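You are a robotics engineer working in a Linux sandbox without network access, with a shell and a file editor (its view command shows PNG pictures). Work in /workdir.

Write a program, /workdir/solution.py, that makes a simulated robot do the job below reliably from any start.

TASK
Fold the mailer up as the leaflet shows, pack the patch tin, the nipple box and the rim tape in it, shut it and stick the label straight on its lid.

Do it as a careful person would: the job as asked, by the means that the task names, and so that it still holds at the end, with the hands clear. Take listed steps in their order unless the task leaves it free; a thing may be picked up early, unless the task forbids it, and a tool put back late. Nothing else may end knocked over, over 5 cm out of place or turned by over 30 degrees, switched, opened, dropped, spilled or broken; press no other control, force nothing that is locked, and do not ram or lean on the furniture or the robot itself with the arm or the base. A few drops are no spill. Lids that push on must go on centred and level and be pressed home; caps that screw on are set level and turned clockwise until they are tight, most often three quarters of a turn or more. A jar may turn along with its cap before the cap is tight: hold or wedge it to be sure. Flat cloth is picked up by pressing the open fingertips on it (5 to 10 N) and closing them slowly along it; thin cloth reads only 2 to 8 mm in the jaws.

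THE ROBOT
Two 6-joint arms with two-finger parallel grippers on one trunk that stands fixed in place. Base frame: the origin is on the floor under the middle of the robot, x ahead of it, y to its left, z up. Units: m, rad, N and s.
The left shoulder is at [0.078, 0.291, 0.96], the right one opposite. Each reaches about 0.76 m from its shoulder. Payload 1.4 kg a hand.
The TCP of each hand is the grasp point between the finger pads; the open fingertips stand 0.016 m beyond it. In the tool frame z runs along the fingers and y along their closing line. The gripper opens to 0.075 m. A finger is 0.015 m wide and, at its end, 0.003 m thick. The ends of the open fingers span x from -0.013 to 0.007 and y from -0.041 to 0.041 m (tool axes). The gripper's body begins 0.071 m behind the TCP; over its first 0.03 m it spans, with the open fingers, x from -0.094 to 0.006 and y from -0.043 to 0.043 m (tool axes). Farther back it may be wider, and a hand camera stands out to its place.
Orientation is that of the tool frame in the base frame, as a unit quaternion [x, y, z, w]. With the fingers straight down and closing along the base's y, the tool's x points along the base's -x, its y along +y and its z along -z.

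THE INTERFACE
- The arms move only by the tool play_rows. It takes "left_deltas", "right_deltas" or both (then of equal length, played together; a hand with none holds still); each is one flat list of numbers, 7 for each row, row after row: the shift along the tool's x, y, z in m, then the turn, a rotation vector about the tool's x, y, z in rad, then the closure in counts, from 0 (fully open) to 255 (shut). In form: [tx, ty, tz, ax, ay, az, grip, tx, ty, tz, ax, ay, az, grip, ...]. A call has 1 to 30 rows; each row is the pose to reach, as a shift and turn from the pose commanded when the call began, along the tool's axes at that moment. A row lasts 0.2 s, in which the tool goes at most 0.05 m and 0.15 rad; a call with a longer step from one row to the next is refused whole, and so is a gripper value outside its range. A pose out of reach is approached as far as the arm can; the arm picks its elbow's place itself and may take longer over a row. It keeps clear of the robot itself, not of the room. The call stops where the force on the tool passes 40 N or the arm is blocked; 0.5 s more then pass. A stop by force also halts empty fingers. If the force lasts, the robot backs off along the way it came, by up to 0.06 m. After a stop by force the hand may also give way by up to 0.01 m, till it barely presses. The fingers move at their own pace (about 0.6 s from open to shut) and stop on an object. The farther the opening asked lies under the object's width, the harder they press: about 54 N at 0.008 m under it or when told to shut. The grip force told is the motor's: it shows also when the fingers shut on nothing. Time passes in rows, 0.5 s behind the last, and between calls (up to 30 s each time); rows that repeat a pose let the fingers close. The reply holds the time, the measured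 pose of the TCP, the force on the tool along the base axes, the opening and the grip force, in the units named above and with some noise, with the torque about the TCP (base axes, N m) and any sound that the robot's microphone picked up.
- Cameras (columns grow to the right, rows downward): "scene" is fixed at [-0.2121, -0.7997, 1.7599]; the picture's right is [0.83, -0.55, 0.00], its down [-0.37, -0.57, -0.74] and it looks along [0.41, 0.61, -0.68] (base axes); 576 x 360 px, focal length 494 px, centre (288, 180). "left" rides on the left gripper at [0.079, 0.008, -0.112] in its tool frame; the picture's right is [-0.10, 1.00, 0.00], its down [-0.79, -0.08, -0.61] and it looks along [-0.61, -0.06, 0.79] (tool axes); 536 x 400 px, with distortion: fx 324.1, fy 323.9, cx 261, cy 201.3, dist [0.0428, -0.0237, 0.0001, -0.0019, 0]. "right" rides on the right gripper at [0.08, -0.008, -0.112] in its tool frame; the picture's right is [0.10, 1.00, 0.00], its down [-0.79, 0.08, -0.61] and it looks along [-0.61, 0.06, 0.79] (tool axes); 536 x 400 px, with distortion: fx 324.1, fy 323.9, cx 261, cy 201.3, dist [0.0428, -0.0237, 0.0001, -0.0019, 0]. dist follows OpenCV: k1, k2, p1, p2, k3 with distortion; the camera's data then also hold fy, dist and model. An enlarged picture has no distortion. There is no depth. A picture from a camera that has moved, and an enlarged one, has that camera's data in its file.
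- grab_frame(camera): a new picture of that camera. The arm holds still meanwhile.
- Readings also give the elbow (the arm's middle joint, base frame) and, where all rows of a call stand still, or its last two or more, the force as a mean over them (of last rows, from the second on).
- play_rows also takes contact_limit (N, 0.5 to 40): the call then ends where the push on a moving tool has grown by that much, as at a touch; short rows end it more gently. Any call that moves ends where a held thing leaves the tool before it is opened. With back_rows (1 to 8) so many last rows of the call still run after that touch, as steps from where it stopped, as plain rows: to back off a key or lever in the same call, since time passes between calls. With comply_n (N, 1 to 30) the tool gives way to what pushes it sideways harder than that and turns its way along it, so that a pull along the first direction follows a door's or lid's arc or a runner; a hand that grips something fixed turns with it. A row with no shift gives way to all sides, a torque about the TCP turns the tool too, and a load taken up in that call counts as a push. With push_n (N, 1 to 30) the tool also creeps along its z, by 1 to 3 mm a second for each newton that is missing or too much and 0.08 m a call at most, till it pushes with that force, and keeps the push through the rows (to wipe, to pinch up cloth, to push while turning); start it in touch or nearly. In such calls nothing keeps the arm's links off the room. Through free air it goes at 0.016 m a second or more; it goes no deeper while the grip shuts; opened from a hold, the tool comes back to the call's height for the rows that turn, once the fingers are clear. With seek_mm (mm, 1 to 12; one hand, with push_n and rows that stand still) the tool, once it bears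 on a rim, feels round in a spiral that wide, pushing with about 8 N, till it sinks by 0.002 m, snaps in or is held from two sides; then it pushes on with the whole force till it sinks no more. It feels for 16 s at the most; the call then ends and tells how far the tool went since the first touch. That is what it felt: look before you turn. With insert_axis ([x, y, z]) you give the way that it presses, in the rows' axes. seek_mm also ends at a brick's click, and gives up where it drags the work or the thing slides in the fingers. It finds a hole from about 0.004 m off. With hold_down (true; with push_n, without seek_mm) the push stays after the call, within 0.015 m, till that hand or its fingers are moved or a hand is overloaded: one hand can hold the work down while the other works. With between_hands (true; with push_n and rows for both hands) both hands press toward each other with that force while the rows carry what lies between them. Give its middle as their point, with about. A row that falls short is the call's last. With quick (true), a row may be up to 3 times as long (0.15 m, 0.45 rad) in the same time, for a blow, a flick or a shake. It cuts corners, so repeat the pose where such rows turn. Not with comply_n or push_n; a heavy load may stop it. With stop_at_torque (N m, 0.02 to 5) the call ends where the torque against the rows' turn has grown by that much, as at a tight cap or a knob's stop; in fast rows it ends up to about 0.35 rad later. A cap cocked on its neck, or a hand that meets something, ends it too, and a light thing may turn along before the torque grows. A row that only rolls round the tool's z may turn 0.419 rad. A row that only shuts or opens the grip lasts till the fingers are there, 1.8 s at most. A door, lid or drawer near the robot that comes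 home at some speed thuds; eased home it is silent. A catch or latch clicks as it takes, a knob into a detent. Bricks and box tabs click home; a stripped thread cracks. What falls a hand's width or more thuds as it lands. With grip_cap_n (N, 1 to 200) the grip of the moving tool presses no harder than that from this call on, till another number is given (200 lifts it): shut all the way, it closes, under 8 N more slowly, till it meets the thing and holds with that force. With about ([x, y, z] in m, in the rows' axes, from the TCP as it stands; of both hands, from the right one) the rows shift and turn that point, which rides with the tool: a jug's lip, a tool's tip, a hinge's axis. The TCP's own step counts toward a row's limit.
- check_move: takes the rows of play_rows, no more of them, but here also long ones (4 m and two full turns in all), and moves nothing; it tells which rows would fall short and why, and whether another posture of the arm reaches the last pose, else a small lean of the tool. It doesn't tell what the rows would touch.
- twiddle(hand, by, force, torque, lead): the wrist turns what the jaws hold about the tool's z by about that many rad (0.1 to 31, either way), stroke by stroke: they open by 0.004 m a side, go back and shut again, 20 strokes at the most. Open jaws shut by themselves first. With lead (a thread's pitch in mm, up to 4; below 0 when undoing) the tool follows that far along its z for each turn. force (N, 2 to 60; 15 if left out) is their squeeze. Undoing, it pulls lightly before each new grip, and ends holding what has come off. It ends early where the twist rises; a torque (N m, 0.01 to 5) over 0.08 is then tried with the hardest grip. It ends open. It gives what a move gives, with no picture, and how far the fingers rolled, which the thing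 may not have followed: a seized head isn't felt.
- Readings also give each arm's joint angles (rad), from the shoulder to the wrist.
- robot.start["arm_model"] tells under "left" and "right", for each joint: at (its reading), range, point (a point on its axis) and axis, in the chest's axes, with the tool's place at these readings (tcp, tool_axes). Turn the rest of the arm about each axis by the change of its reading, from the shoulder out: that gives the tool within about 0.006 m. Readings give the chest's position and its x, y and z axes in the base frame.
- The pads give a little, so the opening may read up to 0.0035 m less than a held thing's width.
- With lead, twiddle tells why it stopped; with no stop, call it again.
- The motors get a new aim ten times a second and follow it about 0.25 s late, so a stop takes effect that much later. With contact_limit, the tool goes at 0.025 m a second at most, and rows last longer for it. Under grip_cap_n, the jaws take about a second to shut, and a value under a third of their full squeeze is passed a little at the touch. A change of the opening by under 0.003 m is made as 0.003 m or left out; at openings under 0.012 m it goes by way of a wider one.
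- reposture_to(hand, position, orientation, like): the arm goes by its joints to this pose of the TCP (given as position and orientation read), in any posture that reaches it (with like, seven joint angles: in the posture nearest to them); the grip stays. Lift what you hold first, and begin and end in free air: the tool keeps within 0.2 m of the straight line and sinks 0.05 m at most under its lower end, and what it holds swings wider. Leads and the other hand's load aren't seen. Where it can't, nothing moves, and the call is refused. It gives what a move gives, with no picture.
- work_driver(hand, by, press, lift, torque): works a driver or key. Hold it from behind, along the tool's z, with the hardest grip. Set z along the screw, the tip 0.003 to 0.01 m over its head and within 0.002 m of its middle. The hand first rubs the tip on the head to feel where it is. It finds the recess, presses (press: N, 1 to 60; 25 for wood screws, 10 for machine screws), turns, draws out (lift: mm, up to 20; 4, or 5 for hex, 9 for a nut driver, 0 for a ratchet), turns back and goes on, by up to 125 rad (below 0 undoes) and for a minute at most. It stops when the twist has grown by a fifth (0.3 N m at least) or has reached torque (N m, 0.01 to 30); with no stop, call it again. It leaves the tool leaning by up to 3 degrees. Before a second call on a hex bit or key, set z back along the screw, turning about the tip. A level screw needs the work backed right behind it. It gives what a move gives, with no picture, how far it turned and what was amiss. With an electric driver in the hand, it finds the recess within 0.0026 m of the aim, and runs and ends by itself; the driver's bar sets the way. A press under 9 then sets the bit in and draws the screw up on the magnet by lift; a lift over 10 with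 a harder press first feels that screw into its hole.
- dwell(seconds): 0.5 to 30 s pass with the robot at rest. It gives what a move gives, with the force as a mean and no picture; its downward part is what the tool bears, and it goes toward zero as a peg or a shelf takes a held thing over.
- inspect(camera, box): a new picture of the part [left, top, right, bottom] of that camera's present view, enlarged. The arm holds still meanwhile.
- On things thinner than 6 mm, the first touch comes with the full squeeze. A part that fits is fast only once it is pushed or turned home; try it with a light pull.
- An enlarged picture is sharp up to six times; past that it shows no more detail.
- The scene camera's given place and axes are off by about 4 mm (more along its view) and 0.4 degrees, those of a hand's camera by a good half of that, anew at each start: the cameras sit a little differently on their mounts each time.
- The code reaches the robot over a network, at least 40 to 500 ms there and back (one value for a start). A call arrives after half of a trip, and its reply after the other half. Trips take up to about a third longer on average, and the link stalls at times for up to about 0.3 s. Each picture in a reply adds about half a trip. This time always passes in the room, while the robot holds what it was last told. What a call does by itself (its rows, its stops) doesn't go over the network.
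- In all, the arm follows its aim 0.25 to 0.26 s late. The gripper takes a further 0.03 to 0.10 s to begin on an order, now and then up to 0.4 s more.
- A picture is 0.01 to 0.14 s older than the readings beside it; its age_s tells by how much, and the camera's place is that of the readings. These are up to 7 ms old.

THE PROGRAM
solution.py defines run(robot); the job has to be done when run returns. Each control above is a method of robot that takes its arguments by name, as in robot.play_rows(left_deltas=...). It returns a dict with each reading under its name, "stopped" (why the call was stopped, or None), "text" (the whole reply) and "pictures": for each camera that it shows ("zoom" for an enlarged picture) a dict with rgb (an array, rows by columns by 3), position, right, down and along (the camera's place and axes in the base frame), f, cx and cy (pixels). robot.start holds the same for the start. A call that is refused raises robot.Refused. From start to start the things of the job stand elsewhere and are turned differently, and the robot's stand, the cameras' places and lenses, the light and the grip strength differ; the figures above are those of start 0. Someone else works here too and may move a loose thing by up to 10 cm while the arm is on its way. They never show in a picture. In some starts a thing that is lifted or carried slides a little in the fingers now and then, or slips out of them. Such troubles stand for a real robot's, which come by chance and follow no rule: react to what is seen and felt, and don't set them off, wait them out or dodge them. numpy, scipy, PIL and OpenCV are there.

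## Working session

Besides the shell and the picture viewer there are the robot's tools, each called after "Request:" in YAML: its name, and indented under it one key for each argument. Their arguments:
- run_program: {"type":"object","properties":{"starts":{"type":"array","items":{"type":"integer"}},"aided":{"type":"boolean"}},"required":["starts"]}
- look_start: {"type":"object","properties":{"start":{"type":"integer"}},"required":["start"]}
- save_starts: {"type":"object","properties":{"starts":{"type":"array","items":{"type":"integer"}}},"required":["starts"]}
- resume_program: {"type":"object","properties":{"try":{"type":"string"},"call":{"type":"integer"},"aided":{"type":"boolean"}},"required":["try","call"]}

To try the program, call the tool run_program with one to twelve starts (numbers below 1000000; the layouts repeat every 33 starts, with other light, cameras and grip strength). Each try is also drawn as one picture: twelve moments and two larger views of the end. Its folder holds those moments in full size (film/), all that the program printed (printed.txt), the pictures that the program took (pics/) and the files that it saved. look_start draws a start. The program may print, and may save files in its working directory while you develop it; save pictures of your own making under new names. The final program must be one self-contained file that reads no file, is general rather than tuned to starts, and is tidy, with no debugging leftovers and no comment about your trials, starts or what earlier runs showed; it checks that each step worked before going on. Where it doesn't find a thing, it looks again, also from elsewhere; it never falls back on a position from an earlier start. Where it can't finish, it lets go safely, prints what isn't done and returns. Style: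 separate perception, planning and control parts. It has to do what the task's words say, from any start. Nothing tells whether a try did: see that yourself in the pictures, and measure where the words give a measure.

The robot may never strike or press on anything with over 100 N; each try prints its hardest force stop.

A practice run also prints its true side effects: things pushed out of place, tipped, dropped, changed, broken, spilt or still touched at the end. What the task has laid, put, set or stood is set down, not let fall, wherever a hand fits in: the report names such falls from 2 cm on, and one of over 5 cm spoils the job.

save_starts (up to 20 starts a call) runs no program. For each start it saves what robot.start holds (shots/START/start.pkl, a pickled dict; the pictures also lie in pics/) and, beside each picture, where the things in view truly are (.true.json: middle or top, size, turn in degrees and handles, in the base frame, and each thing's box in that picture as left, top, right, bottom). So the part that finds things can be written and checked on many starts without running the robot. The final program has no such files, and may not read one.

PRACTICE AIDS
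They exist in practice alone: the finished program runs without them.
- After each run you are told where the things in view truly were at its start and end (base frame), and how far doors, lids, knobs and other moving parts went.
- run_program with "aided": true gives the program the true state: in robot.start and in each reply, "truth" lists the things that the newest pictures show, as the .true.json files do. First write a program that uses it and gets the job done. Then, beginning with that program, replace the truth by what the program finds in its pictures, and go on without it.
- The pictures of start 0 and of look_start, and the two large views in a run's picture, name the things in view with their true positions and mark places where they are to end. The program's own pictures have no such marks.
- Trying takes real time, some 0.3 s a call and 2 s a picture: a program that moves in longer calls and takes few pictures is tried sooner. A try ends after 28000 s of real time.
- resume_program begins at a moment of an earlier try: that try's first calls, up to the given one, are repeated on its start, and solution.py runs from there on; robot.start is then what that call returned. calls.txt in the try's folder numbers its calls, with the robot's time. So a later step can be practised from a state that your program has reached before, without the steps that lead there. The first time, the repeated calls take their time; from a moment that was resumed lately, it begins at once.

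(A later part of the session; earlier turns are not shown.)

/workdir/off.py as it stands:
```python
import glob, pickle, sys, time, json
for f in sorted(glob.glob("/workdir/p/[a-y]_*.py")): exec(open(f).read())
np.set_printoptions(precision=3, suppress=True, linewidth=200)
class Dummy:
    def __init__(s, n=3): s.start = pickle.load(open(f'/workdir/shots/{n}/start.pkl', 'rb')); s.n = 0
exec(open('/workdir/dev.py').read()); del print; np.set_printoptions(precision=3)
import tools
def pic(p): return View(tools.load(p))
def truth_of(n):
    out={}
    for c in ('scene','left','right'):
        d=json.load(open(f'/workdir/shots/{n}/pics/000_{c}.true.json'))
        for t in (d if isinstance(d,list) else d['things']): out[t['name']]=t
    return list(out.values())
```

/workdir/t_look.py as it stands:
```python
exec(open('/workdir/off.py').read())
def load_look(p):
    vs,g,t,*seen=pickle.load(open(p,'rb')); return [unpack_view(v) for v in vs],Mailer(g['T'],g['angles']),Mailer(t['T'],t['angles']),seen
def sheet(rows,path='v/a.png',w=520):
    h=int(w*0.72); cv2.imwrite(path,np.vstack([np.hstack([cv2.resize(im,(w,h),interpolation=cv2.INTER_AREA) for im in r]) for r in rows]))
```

```bash
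cd /workdir && sed -n 1,250p p/i_strokes.py
```

```text
class Strokes:
    """Candidates for one piece of work by one hand: the same stations, each with its stage of the work,
    the opening and the mailer's shape there, but with other hand poses."""

    def __init__(self, touched, cost=0.0):
        self.touched, self.cost = touched, cost
        self.stations = []

    def add(self, stage, T, opening, shape):
        self.stations.append((stage, T, opening, shape))

    def clearances(self, space, arm, other, floor):
        """Each candidate's least clearance; one that falls under the floor is not followed further."""
        least = np.where(self.cost + np.zeros(len(self.stations[0][1])) < 1, 1.0, -1.0)
        for _, T, opening, shape in self.stations[::4] + self.stations[2::4] + self.stations[1::2]:
            alive = least > floor
            least[~alive] -= 0.001
            if alive.any():
                touched, card = shape.parted(self.touched)
                points = np.vstack([space.fixed(), card[card[:, 2] > space.table + 0.005]])
                least[alive] = np.minimum(least[alive], space.margin(arm, T[alive], opening, points, touched, other))
        return least


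class Stroke:
    """The candidate that was picked."""

    def __init__(self, arm, strokes, index, room, worth):
        self.arm, self.room, self.worth, self.panel, self.hold = arm, room, worth, strokes.touched[0], None
        self.stages, poses, self.openings, self.shapes = zip(*strokes.stations)
        self.poses = np.array([T[index] for T in poses])

    def __getitem__(self, stage):
        return self.poses[[name == stage for name in self.stages]]

    def shapes_in(self, stage):
        return [shape for name, shape in zip(self.stages, self.shapes) if name == stage]

    def opening(self, stage):
        return self.openings[self.stages.index(stage)]

    def swept(self, *stages):
        """Points that the arm passes, in these stages or in all."""
        stations = zip(self.stages, self.arm.solve(self.poses), self.openings)
        return thinned(np.vstack([arm_points(self.arm, q, opening) for name, q, opening in stations if name in (stages or [name])]), 0.02)


def search(space, arm, make, bounds, other=None):
    """The stroke with the most room for its cost that `make` gives for values within the bounds.
    `other` are the points that the other arm takes up, if it is at work."""
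    low, high = np.array(bounds, float).T
    x, floor = RANDOM.uniform(low, high, (700, len(low))), -0.004
    for spread in (0.12, 0.06, 0.03, 0.0):
        strokes = make(*x.T)
        room = strokes.clearances(space, arm, other, floor)
        worth = np.minimum(room, 0.016) - strokes.cost + np.minimum(room - 0.006, 0) * 3
        order = np.argsort(-worth)
        stroke, floor = Stroke(arm, strokes, order[0], room[order[0]], worth[order[0]]), max(floor, min(room[order[:6]].min() - 0.002, 0.006))
        stroke.values = x[order[0]]
        stroke.x, stroke.strokes, stroke.index = x[order[0]], strokes, order[0]  # dev
        if room.max() < -0.045:
            break
        x = x[np.tile(order[:6], 20)]
        x[6:] = np.clip(x[6:] + spread * (high - low) * RANDOM.normal(size=x[6:].shape), low, high)
    return stroke


def course(mailer, *changes, step=12):
    """The shapes on the mailer's way through the changes of its angles."""
    shapes = [mailer]
    for change in changes:
        start = shapes[-1]
        count = int(np.ceil(max(abs(value - start[name]) for name, value in change.items()) / step))
        shapes += [start.bent({name: start[name] + (value - start[name]) * k / count for name, value in change.items()})
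                   for k in range(1, count + 1)]
    return shapes


def thinned(points, cell):
    return points[np.unique(np.round(points / cell).astype(int), axis=0, return_index=True)[1]]


def clasp(x, z, slant, flip):
    """The tool in a panel's frame, with the tips at (x, z) on both faces; it comes in over the free end,
    slanted toward the panel's z by so many degrees. The sign of `flip` tells which way round it is."""
    back = vec(cosd(slant), 0, sind(slant))
    R = axes(-back, np.where(flip < 0, -1, 1)[..., None] * np.cross(back, EY))
    return pose(vec(x, 0, z) - R @ TIP, R)


def prod(x, y, tilt, aside, z, slant, flip):
    """The tool in a crease's frame, closing across the crease. A point at the fingers' ends, `aside` of their middle,
    is at (x, y, z), and the tool stands like a panel that is folded by `tilt`."""
    return shift(x, y, 0) @ turn(EZ, tilt) @ shift(5.5 * MM * np.abs(sind(slant)), -aside, 0) @ clasp(0, z, slant, flip)


def tilted(mailer, right, back, roll):
    """Tool orientations that lean by so many degrees to the mailer's right and back."""
    return mailer.T[:3, :3] @ leaning(np.hypot(right, back), np.degrees(np.arctan2(back, right)), roll)


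def free_edge(name):
    return 69 * MM if kind(name) == "inner" else PANELS[name].length


def pinches(mailer, name, lift, z, slant, flip):
    """One fingertip stands by the crease of a lying panel, the other at its free edge, and the hand rolls over the first."""
    length = free_edge(name) * cosd(mailer[name])
    span = min(OPEN, length + 3 * MM)
    level, C = 90 - np.degrees(CARD / span), mailer.crease(name)
    strokes = Strokes([name], np.abs(slant) * 0.0004 + np.abs(z) * 0.02 + (name == "front") * (np.abs(z) < 0.026))
    stations = [("in", 0.006, 0.02 + free_edge(name) * sind(mailer[name] + 12), 0)]
    stations += [("roll", 0, 0, roll) for roll in np.linspace(0, lift, 5)] + [("out", 0.006, 0.04, lift)]
    for stage, x, y, roll in stations:
        T = C @ prod(length - span + x, CARD / 2 + y, level + roll, span / 2, z, slant, flip)
        strokes.add(stage, T, span, mailer.bent({name: mailer[name] + roll}))
    return strokes


def turnings(mailer, name, ahead, there, back, along, slant, flip, depth=0.022):
    """The jaws go over a panel's cut edge (so far along it), shut, lead the card through the shapes `there` and `back`,
    and leave. They come in turned `ahead` of the panel, so that its edge lies on one finger and its face under the other."""
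    index = np.flatnonzero((RIM_PANEL == list(PANELS).index(name)) & (RIM_CREASE < 0))
    index = index[(along * (len(index) - 1)).astype(int)]
    rim, outward, way = RIM_POINT[index][:, [0, 2]], RIM_OUTWARD[index][:, [0, 2]], vec(cosd(slant), sind(slant))
    tips = rim - depth * way
    pad = [tips + up * way + across * way[:, ::-1] * [1, -1] for up in (-0.004, 0.6 * depth) for across in (-0.008, 0.008)]
    good = (dot(way, outward) > 0.45) & inside(PANELS[name].shape, np.array(pad)).all(0) & (tips[:, 0] > 0.018)
    strokes, grip, edge = Strokes([name], 1.0 * ~good), clasp(*tips.T, slant, flip), rim[:, 0]
    opening = 0.018 + depth * np.tan(np.radians(abs(ahead))) if ahead else 0.03
    T = mailer.frame(name) @ shift(edge) @ turn(EZ, ahead) @ shift(-edge, (edge - tips[:, 0]) * np.tan(np.radians(ahead)) / 2) @ grip
    strokes.add("in", T @ shift(z=-depth - 0.015), opening, mailer)
    strokes.add("over", T, opening, mailer)
    for stage, shape in [("there", shape) for shape in there] + [("back", shape) for shape in back]:
        T = shape.frame(name) @ grip
        strokes.add(stage, T, CARD, shape)
    strokes.add("open", T, 0.036, shape)
    strokes.add("out", T @ shift(z=-depth - 0.015), 0.036, shape)
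    return strokes


def against(F, outline, T, opening=0.0):
    """The poses T, shifted square to a panel till a finger just touches its outer face;
    also the fingers' points in the panel's frame, with a height of -1 where they are beside it."""
    up, side, share = grid(np.arange(0, 0.06, 0.004), SIDES, (0, 0.5, 1))
    across = side * (opening / 2 + 0.003 + np.maximum(0.17 * up, 0.33 * up - 0.0045))
    local = apply(inv(F) @ T, vec(0.0065 - share * (0.011 + up), across, TIP[2] - up))
    local[..., 1] = np.where(inside(outline, local[..., [0, 2]]), local[..., 1], -1)
    depth = np.maximum(local[..., 1].max(-1), -0.003) + CARD / 2
    return pose(-depth[:, None] * F[..., :3, 1]) @ T, local - (depth[:, None, None] - CARD / 2) * EY


def sweeps(shapes, name, reaches, z, *leans, foot=None):
    """The shut fingers go behind a panel, push on its outer face through the shapes and let it spring back.
    The leans are the tool's (to the right, to the back, roll) at first, and their change on the way. Where it leans over
    the panel, the fingers bear on the free edge. Where the panel stands on a wall that could give way, they slide down
    to that wall's `foot`, which draws the wall shut."""
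    first, change, length = np.array(leans[:3]), np.array(leans[3:]), PANELS[name].length
    strokes = Strokes([name], norm(change.T) * 0.00003 + (name == "front") * ((np.abs(z) < 0.026) + np.abs(first[0]) * 0.00005))
    stations = [("there", *pair) for pair in zip(np.linspace(0, 1, len(shapes)), shapes)]
    stations += [("back", *station[1:]) for station in stations[-2::-1] if station[2][name] > sprung(shapes[-1][name]) - 22]
    for stage, share, shape in stations:
        F, R, reach = shape.frame(name), tilted(shape, *(first + share * change)), np.interp(share, (0, 0.6, 1), reaches)
        back = -np.array([R[..., 2], R[..., 2] + R[..., 0]]) @ F[:3, :3]
        ahead, slope = np.degrees(np.arctan2(back[..., 1], back[..., 0])).clip(0) * (foot is None)
        strokes.cost = strokes.cost + 0.00003 * np.maximum(ahead, slope) + (ahead > 70) + (slope > 80)
        if foot is not None:
            height = np.interp(shape[name], (0, 65, 125), (0.012, 0.02, 0.004)) if stage == "there" else 0.005
            z = foot - np.sign(foot) * (height + np.abs(R[:, 2, :2]) @ [0.0055, 0.003])
        F = F @ shift(length) @ turn(EZ, ahead) @ shift(-length)
        T, fingers = against(F, PANELS[name].shape, pose(place(F, vec(reach, 0, z)) - R @ TIP, R))
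        if foot is not None and stage == "there":
            above = np.abs(fingers[..., 2] - z[:, None])
            lever = np.where(fingers[..., 1] > -0.002 - 0.1 * above, above / fingers[..., 0].clip(0.005), 0).max(1)
            strokes.cost = strokes.cost + 0.02 * (lever * max(-cosd(shape[name]), 0.4) - 0.25).clip(0)
        if not share:
            under = pose(-0.009 * F[:, :3, 1]) @ T
            strokes.cost = strokes.cost + 2 * (TABLE + 0.005 - apply(under, np.vstack(hand_parts(0.0)[:2]))[..., 2].min(-1)).clip(0)
            strokes.add("in", pose((length - reach + 0.012) * F[:, :3, 0]) @ under, 0.0, shape)
            strokes.add("under", under, 0.0, shape)
        strokes.add(stage, T, 0.0, shape)
    return strokes


def rolled(side, outer, over):
    """The angles of a side wall whose top and inner wall are bent over by so much together."""
    return {("outer", side): outer, ("top", side): over / 2, ("inner", side): over / 2}


def tipped(mailer, side, angle=7):
    """The mailer raised at one side, about the other side's lower edge."""
    edge = shift(-side * PANELS["base"].length)
    changes = {("outer", -side): max(angle, mailer["outer", -side]), ("outer", side): -3}
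    return mailer.bent(changes, mailer.T @ edge @ turn(EY, -side * angle) @ inv(edge))


def outer_face(mailer, C, name, reach):
    """Where a panel's outer face is, so far from its crease, in the cross-section that a crease's frame C has."""
    return place(inv(C) @ mailer.frame(name), [reach, -CARD / 2, 0])[:2]


def rolls(mailer, side, whole, low, z, slant, flip):
    """The shut fingers go under the side panel and raise it by its inner wall. On the way they open, so that the outer finger
    takes the outer wall over. In a whole roll the inner one then bends the inner wall down, and both close the two walls on
    each other. A side panel that lies on the table is first raised by tipping the mailer."""
    name, C = ("inner", side), mailer.crease(("outer", side))
    cost = np.abs(slant) * 0.0001 + np.abs(z) * 0.05 + (low - 40) * 0.0004
    strokes = Strokes([name] + [(part, side) for part in ("top", "outer", "front ear", "back ear")], cost)
    raised, bent = mailer["outer", side], min(mailer["top", side] + mailer[name], 115)

    def add(stage, corner, tilt, opening, shape, thickness=0.0):
        strokes.add(stage, C @ prod(*corner, tilt, opening / 2 + thickness, z, slant, flip), opening, shape)

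    def face(shape, reach):
        return outer_face(shape, C, name, reach)

    def span(shape, corner, tilt):
        """The opening at which the outer finger meets the outer wall, if the wall is between the jaws."""
        wall = np.array([outer_face(shape, C, ("outer", side), reach) for reach in np.arange(0.074, 0, -0.002)]) - corner
        within = wall @ vec(cosd(tilt), sind(tilt)) > 0
        return (wall @ vec(sind(tilt), -cosd(tilt)))[within].max() if within.sum() > 4 else OPEN

    if raised < 25:
        start = tipped(mailer, side) if face(mailer, free_edge(name))[1] < 0.025 else mailer
        edge = face(start, free_edge(name))
        add("in", (edge[0] + 0.012, 0.008), 52, 0.0, start, 0.003)
        add("under", (edge[0] - 0.3 * edge[1] - 0.012, 0.008), 52, 0.0, start, 0.003)
    for outer, over in ((14, 8), (22, 20), (33, 32), (42, 58), (52, 76), (66, 80), (80, 80), (88, 80)):
        over = max(over, min(bent, 156 - outer))
        shape, share = mailer.bent(rolled(side, outer, over)), np.interp(outer, (22, 48), (0, 1))
        tilt, way = 52 + share * (low - 52), max(outer + over, 62)
        corner = face(shape, free_edge(name)) - np.interp(outer, (33, 52, 66, 88), (0.036, 0.042, 0.042, 0.036)) * vec(cosd(way), sind(way))
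        opening = min(OPEN * share, span(shape, corner, tilt))
        if outer > min(raised, 50) - 15:
            if not strokes.stations:
                opening = min(OPEN * share, opening + 0.015)
                add("in", corner + 0.045 * vec(cosd(tilt), sind(tilt)), tilt, opening, mailer)
            add("lift" if outer < 20 else "over", corner, tilt, opening, shape, 0.003 * (way < 135))
    if not whole:
        for _, T, opening, shape in strokes.stations[-2:-7:-1]:
            strokes.add("out", T, opening, shape)
        strokes.add("out", T @ shift(z=-0.04), opening, mailer.bent(rolled(side, 50, 40)))
        return strokes
    for over, reach, tilt in ((95, 0.035, 54), (115, 0.037, 64), (135, 0.042, 72), (147, 0.051, 82), (154, 0.06, 89), (178, 0.045, 90)):
        shape = mailer.bent(rolled(side, 90, max(over, bent)))
        corner = face(shape, reach)
        add("bend" if over < 170 else "high", corner, tilt, (CARD / 2 - corner[0]) / sind(tilt), shape)
    add("home", face(shape, 0.061), 90, 0.012, shape)
```

```bash
cd /workdir && cat t_t.py t_u.py && ls runs/097_start67 | head -40 | tr '\n' ' '
```

```text
exec(open('/workdir/t_look.py').read())
views,guess,res,(true,worked)=load_look(sys.argv[1])
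print('guess',show(guess)); print('res',show(res)); print({tag(k):round(v) for k,v in true.items() if abs(v)>2}, worked)
tm=res.bent(true)
sheet([[draw(v,res) for v in views],[draw(v,tm) for v in views]])
tr=Track(guess,views,{})
print('first',show(tr.fit.mailer), tr.worth(tr.fit))
n=worked[0]
for a in range(-24,130,8):
    m=tr.fit.mailer.bent({n:a}); print(a,[round(Edges(m,v,v.T@twist(e)).score(v,0.003),1) for v,e in zip(views,tr.fit.cameras)], [int((Edges(m,v,v.T@twist(e)).panel==list(PANELS).index(n)).sum()) for v,e in zip(views,tr.fit.cameras)])
exec(open('/workdir/t_look.py').read())
import multiprocessing as mp, os
cv2.setNumThreads(1)
if len(sys.argv)>2: exec(open(sys.argv[2]).read())
def firm_of(p):
    n,f=pickle.load(open(p.replace('_look.look','.pkl'),'rb'))
    return thaw([v for k,v in f[3][1] if k==('val','firm')][0],None)
def one(p):
    views,guess,res,(true,worked)=load_look(p); firm=firm_of(p)
    m=Track(guess,views,firm).shape(worked)
    return p,{c:(res[c],m[c],v) for c,v in true.items() if c not in firm}
def hard(p):
    vs,g,t,true,worked=pickle.load(open(p,'rb'))
    return any(abs(t['angles'][c]-v)>12 and kind(c) not in('top',) and not (v<-10 and g['angles'][c]>-5 and 'front' not in worked) for c,v in true.items() if kind(c)!='inner' or v<80)
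ps=sorted(glob.glob('runs/09[35]_start*/*.look')+glob.glob('runs/089_start*/*.look'))
ps=[p for i,p in enumerate(ps) if i%int(sys.argv[1])==0 or hard(p)]
t0=time.time()
with mp.Pool(2) as pool: out=pool.map(one,ps,4)
print(len(ps),'looks',time.time()-t0)
E=np.array([x for _,d in out for x in d.values()])
for i in (0,1): e=np.abs(E[:,i]-E[:,2]); print(['old','new'][i],'>6:',(e>6).sum(),'>12:',(e>12).sum(),'>40:',(e>40).sum(),'mean',e.mean())
for p,d in out:
    s=[f'{tag(c)} {a:.0f}>{b:.0f}/{v:.0f}' for c,(a,b,v) in d.items() if abs(a-b)>9]
    if s: print(p[5:-10],*s,sep='  ')
calls.txt film film.png held.pk log.txt pics printed.txt s01.pkl s01_look.look s01_look.png s02.pkl s02_look.look s02_look.png s03_wait.png s04.pkl s04_look.look s04_look.png s05_wait.png s06.pkl s06_look.look s06_look.png s07.pkl s07_look.look s07_look.png s08_wait.png s09.pkl s09_look.look s09_look.png s10_wait.png s11.pkl s11_look.look s11_look.png s12.pkl s12_look.look s12_look.png s13_wait.png s14.pkl s14_look.look s14_look.png s15_wait.png 
```

```bash
cd /workdir && cat dev.py | head -120
```

```text
import pickle, time
np.set_printoptions(precision=1, suppress=True, linewidth=200)
exec(open('/workdir/truth.py').read())
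class Spy:
    def __init__(self, robot):
        self._r = robot; self.start = robot.start; self.Refused = robot.Refused; self.n = 0; self.truth = {}; self.last = []; self.t = 0
        self._note(robot.start)
    def _note(self, r):
        if r.get("pictures") and r.get("truth") is not None:
            self.last = r["truth"]
            for t in self.last: self.truth[t["name"]] = t
        self.t = r.get("time", self.t)
        for t in r.get("truth") or []:
            if t["name"] == "mailer" and not r.get("pictures"):
                with open("trace.txt", "a") as f: builtins.print(self.n, t["centre"], t["yaw"], t["tilt"], " ".join(f"{tag(crease_of(x['name']))}={x['now']:.0f}" for x in r["truth"] if "now" in x and x["name"].startswith("mailer") and abs(x["now"]) > 2), file=f)
    def __getattr__(self, name):
        def call(**kw):
            r = getattr(self._r, name)(**kw); self.n += 1; self._note(r)
            if r.get("stopped") and name != "check_move": print(f"  [{self.n}] stopped:", r["stopped"])
            if name in ("play_rows", "reposture_to", "dwell"):
                for l in r["text"].split("\n"):
                    if not l.startswith(("left_", "right_", "time:", "chest ", "left joints allow", "right joints allow", "stopped", "stops so far")): print(f"  [{self.n}] TEXT", l[:300])
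            return r
        return call
def freeze(o, seen=None):
    seen = {} if seen is None else seen
    if id(o) in seen: return ("@", id(o))
    if isinstance(o, Spy) or type(o).__name__ == "Dummy": return ("robot",)
    if type(o).__name__ in globals() and hasattr(o, "__dict__") and not isinstance(o, type):
        seen[id(o)] = o
        return ("obj", id(o), type(o).__name__, freeze(o.__dict__, seen))
    if isinstance(o, dict): return ("dict", [(freeze(k, seen), freeze(v, seen)) for k, v in o.items()])
    if isinstance(o, (list, tuple)): return (type(o).__name__, [freeze(v, seen) for v in o])
    return ("val", o)
def thaw(f, robot, seen=None):
    seen = {} if seen is None else seen
    k = f[0]
    if k == "@": return seen[f[1]]
    if k == "robot": return robot
    if k == "val": return f[1]
    if k == "obj":
        cls = globals()["Job" if f[2] in ("Bench",) and "Job" in globals() else f[2]]
        o = seen[f[1]] = cls.__new__(cls); o.__dict__.update(thaw(f[3], robot, seen)); return o
    if k == "dict": return {thaw(a, robot, seen): thaw(b, robot, seen) for a, b in f[1]}
    return (list if k == "list" else tuple)(thaw(v, robot, seen) for v in f[1])
def save(b, name, quiet=False):
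    wide = b.eyes.wide; b.eyes.wide = View.__new__(View); b.eyes.wide.__dict__.update({k: v for k, v in wide.__dict__.items() if k in ("T", "f", "centre", "dist", "size")})
    pickle.dump((b.rig.robot.n, freeze(b)), open(name + ".pkl", "wb")); b.eyes.wide = wide
    if not quiet: print("SAVED", name, "after call", b.rig.robot.n, "t=%.0f" % b.rig.robot.t)
def restore(robot, path):
    n, f = pickle.load(open(path if path[0] == "/" else "/workdir/runs/" + path, "rb")); robot.n = n
    return thaw(f, robot)
NSHOT = [0]
def shot(b, label, at=None, w=0.2, arm=None):
    """Picture for me; returns the true mailer."""
    NSHOT[0] += 1
    at = place(b.mailer.T, np.array([0, 0, 0.04]) if at is None else np.array(at) * MM)
    v = b.eyes.hand(arm) if arm else b.eyes.scene(at[None], w * 0.62)
    cv2.imwrite(f"s{NSHOT[0]:02d}_{label}.png", v.rgb[:, :, ::-1])
    t = true_mailer(b.rig.robot.last, b.mailer)
    listed = {crease_of(x["name"]) for x in b.rig.robot.last if "now" in x}
    print(f"  [{b.rig.robot.n}] {label}: true", " ".join(f"{tag(c)}={t[c]:.0f}" for c in CREASES if c in listed and abs(t[c]) > 2), show(t, 999))
    return t
def state(b, arm, label="", point=TIP):
    Mi = inv(b.mailer.T); tip = lambda T: place(Mi @ T, point) * 1e3
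    print(f"  [{b.rig.robot.n}] {label} {arm.side[0]} tip", tip(arm.at), "aim-at", tip(arm.aim) - tip(arm.at), "F", Mi[:3, :3] @ arm.force, "w %.1f sq %.0f" % (arm.width * 1e3, arm.squeeze))
def pack_view(v):
    d = dict(v.__dict__); d.pop("tan"); d.pop("warmth"); d["rgb"] = cv2.imencode(".png", v.rgb)[1]; d["hidden"] = cv2.imencode(".png", v.hidden)[1]; return d
def unpack_view(d):
    v = View.__new__(View); v.__dict__.update(d); v.rgb = cv2.imdecode(d["rgb"], 1); v.hidden = cv2.imdecode(d["hidden"], 0)
    red, _, blue = cv2.split(cv2.GaussianBlur(v.rgb.astype(np.float32), (0, 0), 0.7)); v.tan, v.warmth = red - blue, (red - blue) / (red + 10); return v
MISFIT = [0]; AID = False; VERBOSE = False; SHOTS = True
def keepview(v, label):
    NSHOT[0] += 1; cv2.imwrite(f"s{NSHOT[0]:02d}_{label}.png", v.rgb[:, :, ::-1]); pickle.dump(pack_view(v), open(f"s{NSHOT[0]:02d}_{label}.view", "wb"))
def lshot(b, label, P, arm=None, w=0.09):
    NSHOT[0] += 1
    v = b.eyes.hand(arm) if arm else b.eyes.scene(P[None], w)
    cv2.imwrite(f"s{NSHOT[0]:02d}_{label}.png", v.rgb[:, :, ::-1])
    t = [t for t in b.rig.robot.last if t["name"] == "label"]
    if t and not arm:
        t = t[0]; Mi = inv(b.mailer.T)
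        print("  ", label, "true label", place(Mi, t["centre"]) * 1e3, "yaw %.1f" % wrap(t["yaw"] - heading(b.mailer.T)), t["tilt"], t["foot_top_z"])
def _wrap(cls, name, after=None, before=None):
    f = getattr(cls, name)
    def g(self, *a, **k):
        if before: before(self, *a, **k)
        r = f(self, *a, **k)
        if after: after(self, r, *a, **k)
        return r
    setattr(cls, name, g)
LAST = {}
def _tracked(b, r): LAST["track"], LAST["guess"] = r, b.mailer
def _before_look(b, *w): b.rig.robot.truth = {}
def _looked(b, r, *worked):
    spy, guess, track = b.rig.robot, LAST["guess"], LAST["track"]; NSHOT[0] += 1
    cv2.imwrite(f"s{NSHOT[0]:02d}_look.png", track.views[0].rgb[:, :, ::-1])
    true = {crease_of(x["name"]): x["now"] for x in spy.truth.values() if "now" in x and x["name"].startswith("mailer")}
    pickle.dump(([pack_view(v) for v in track.views], guess.__dict__, b.mailer.__dict__, true, worked), open(f"s{NSHOT[0]:02d}_look.look", "wb"))
    wrong = {c: v for c, v in true.items() if abs(v - b.mailer[c]) > 6 and c not in b.firm}
    print(f"[{spy.n}] t={spy.t:.0f} s{NSHOT[0]}:", show(b.mailer.bent(dict.fromkeys(b.firm, 0)), 3), "%.2f" % track.share(PANELS), "WRONG " + " ".join(f"{tag(c)}={v:.0f}" for c, v in wrong.items()) if wrong else "")
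    if AID: b.mailer = b.mailer.bent({c: v for c, v in true.items() if c not in b.firm})
    if SHOTS: save(b, "s%02d" % NSHOT[0], True)
def _waited(rig, r, seconds):
    b = LAST.get("job")
    if b and seconds >= 2 and SHOTS: shot(b, "wait")
_wrap(Bench, "track", _tracked); _wrap(Bench, "look", _looked, _before_look); _wrap(Rig, "wait", _waited)
for _n in ("shove", "pinch", "sweep", "lead", "roll", "crimp", "tuck", "transfer", "peel", "tap"):
    _wrap(Hands, _n, None, lambda b, s, *a, _n=_n, **k: tell(_n, s))
def begin(robot):
    b = LAST["job"] = Job(Spy(robot)); b.survey(); print("misfit %.2f" % MISFIT[0]); b.scout()
    pickle.dump(([pack_view(v) for v in b.scouted], b.space.things), open("scout.views", "wb")); b.scouted = None
    return b
def auto(robot, *paths):
    def off(p):
        b = restore(Spy(robot), p + ".pkl")
        return sum(norm(arm.linkage.forward(arm.q)[0][:3, 3] - robot.start[arm.side + "_position"]) for arm in b.rig.arms)
    path = min(paths, key=off); print("from", path, "%.4f" % off(path))
    b = LAST["job"] = restore(Spy(robot), path + ".pkl"); b.planner = Planner(b.space, b.rig.arms); NSHOT[0] = 0
    return b
```

```bash
cd /workdir && python3 t_t.py runs/097_start67/s12_look.look 2>&1 | head -8; cat t_look.py
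```

```text
guess at 307.5,67.7,1.0 front=90 back=42 lid=2 flap=1 feR=-24 beR=1 wR=2 oR=1 tR=1 iR=-3 feL=-24 beL=28 oL=1 tL=4 iL=-7
res at 283.5,43.3,5.2 front=118 lid=3 flap=-2 feR=14 beR=1 tR=6 iR=6 feL=-15 beL=27 wL=-1 iL=-9
{'feR': -33, 'feL': -33, 'front': 90} ()
first at 283.9,65.9,5.5 front=91 back=40 lid=4 flap=2 feR=-23 beR=-2 wR=1 oR=-1 iR=-3 feL=-22 beL=29 wL=-1 oL=-3 tL=2 iL=-8 -29.11198688794167
Traceback (most recent call last):
  File "/workdir/t_t.py", line 8, in <module>
    n=worked[0]
      ~~~~~~^^^
exec(open('/workdir/off.py').read())
def load_look(p):
    vs,g,t,*seen=pickle.load(open(p,'rb')); return [unpack_view(v) for v in vs],Mailer(g['T'],g['angles']),Mailer(t['T'],t['angles']),seen
def sheet(rows,path='v/a.png',w=520):
    h=int(w*0.72); cv2.imwrite(path,np.vstack([np.hstack([cv2.resize(im,(w,h),interpolation=cv2.INTER_AREA) for im in r]) for r in rows]))
```

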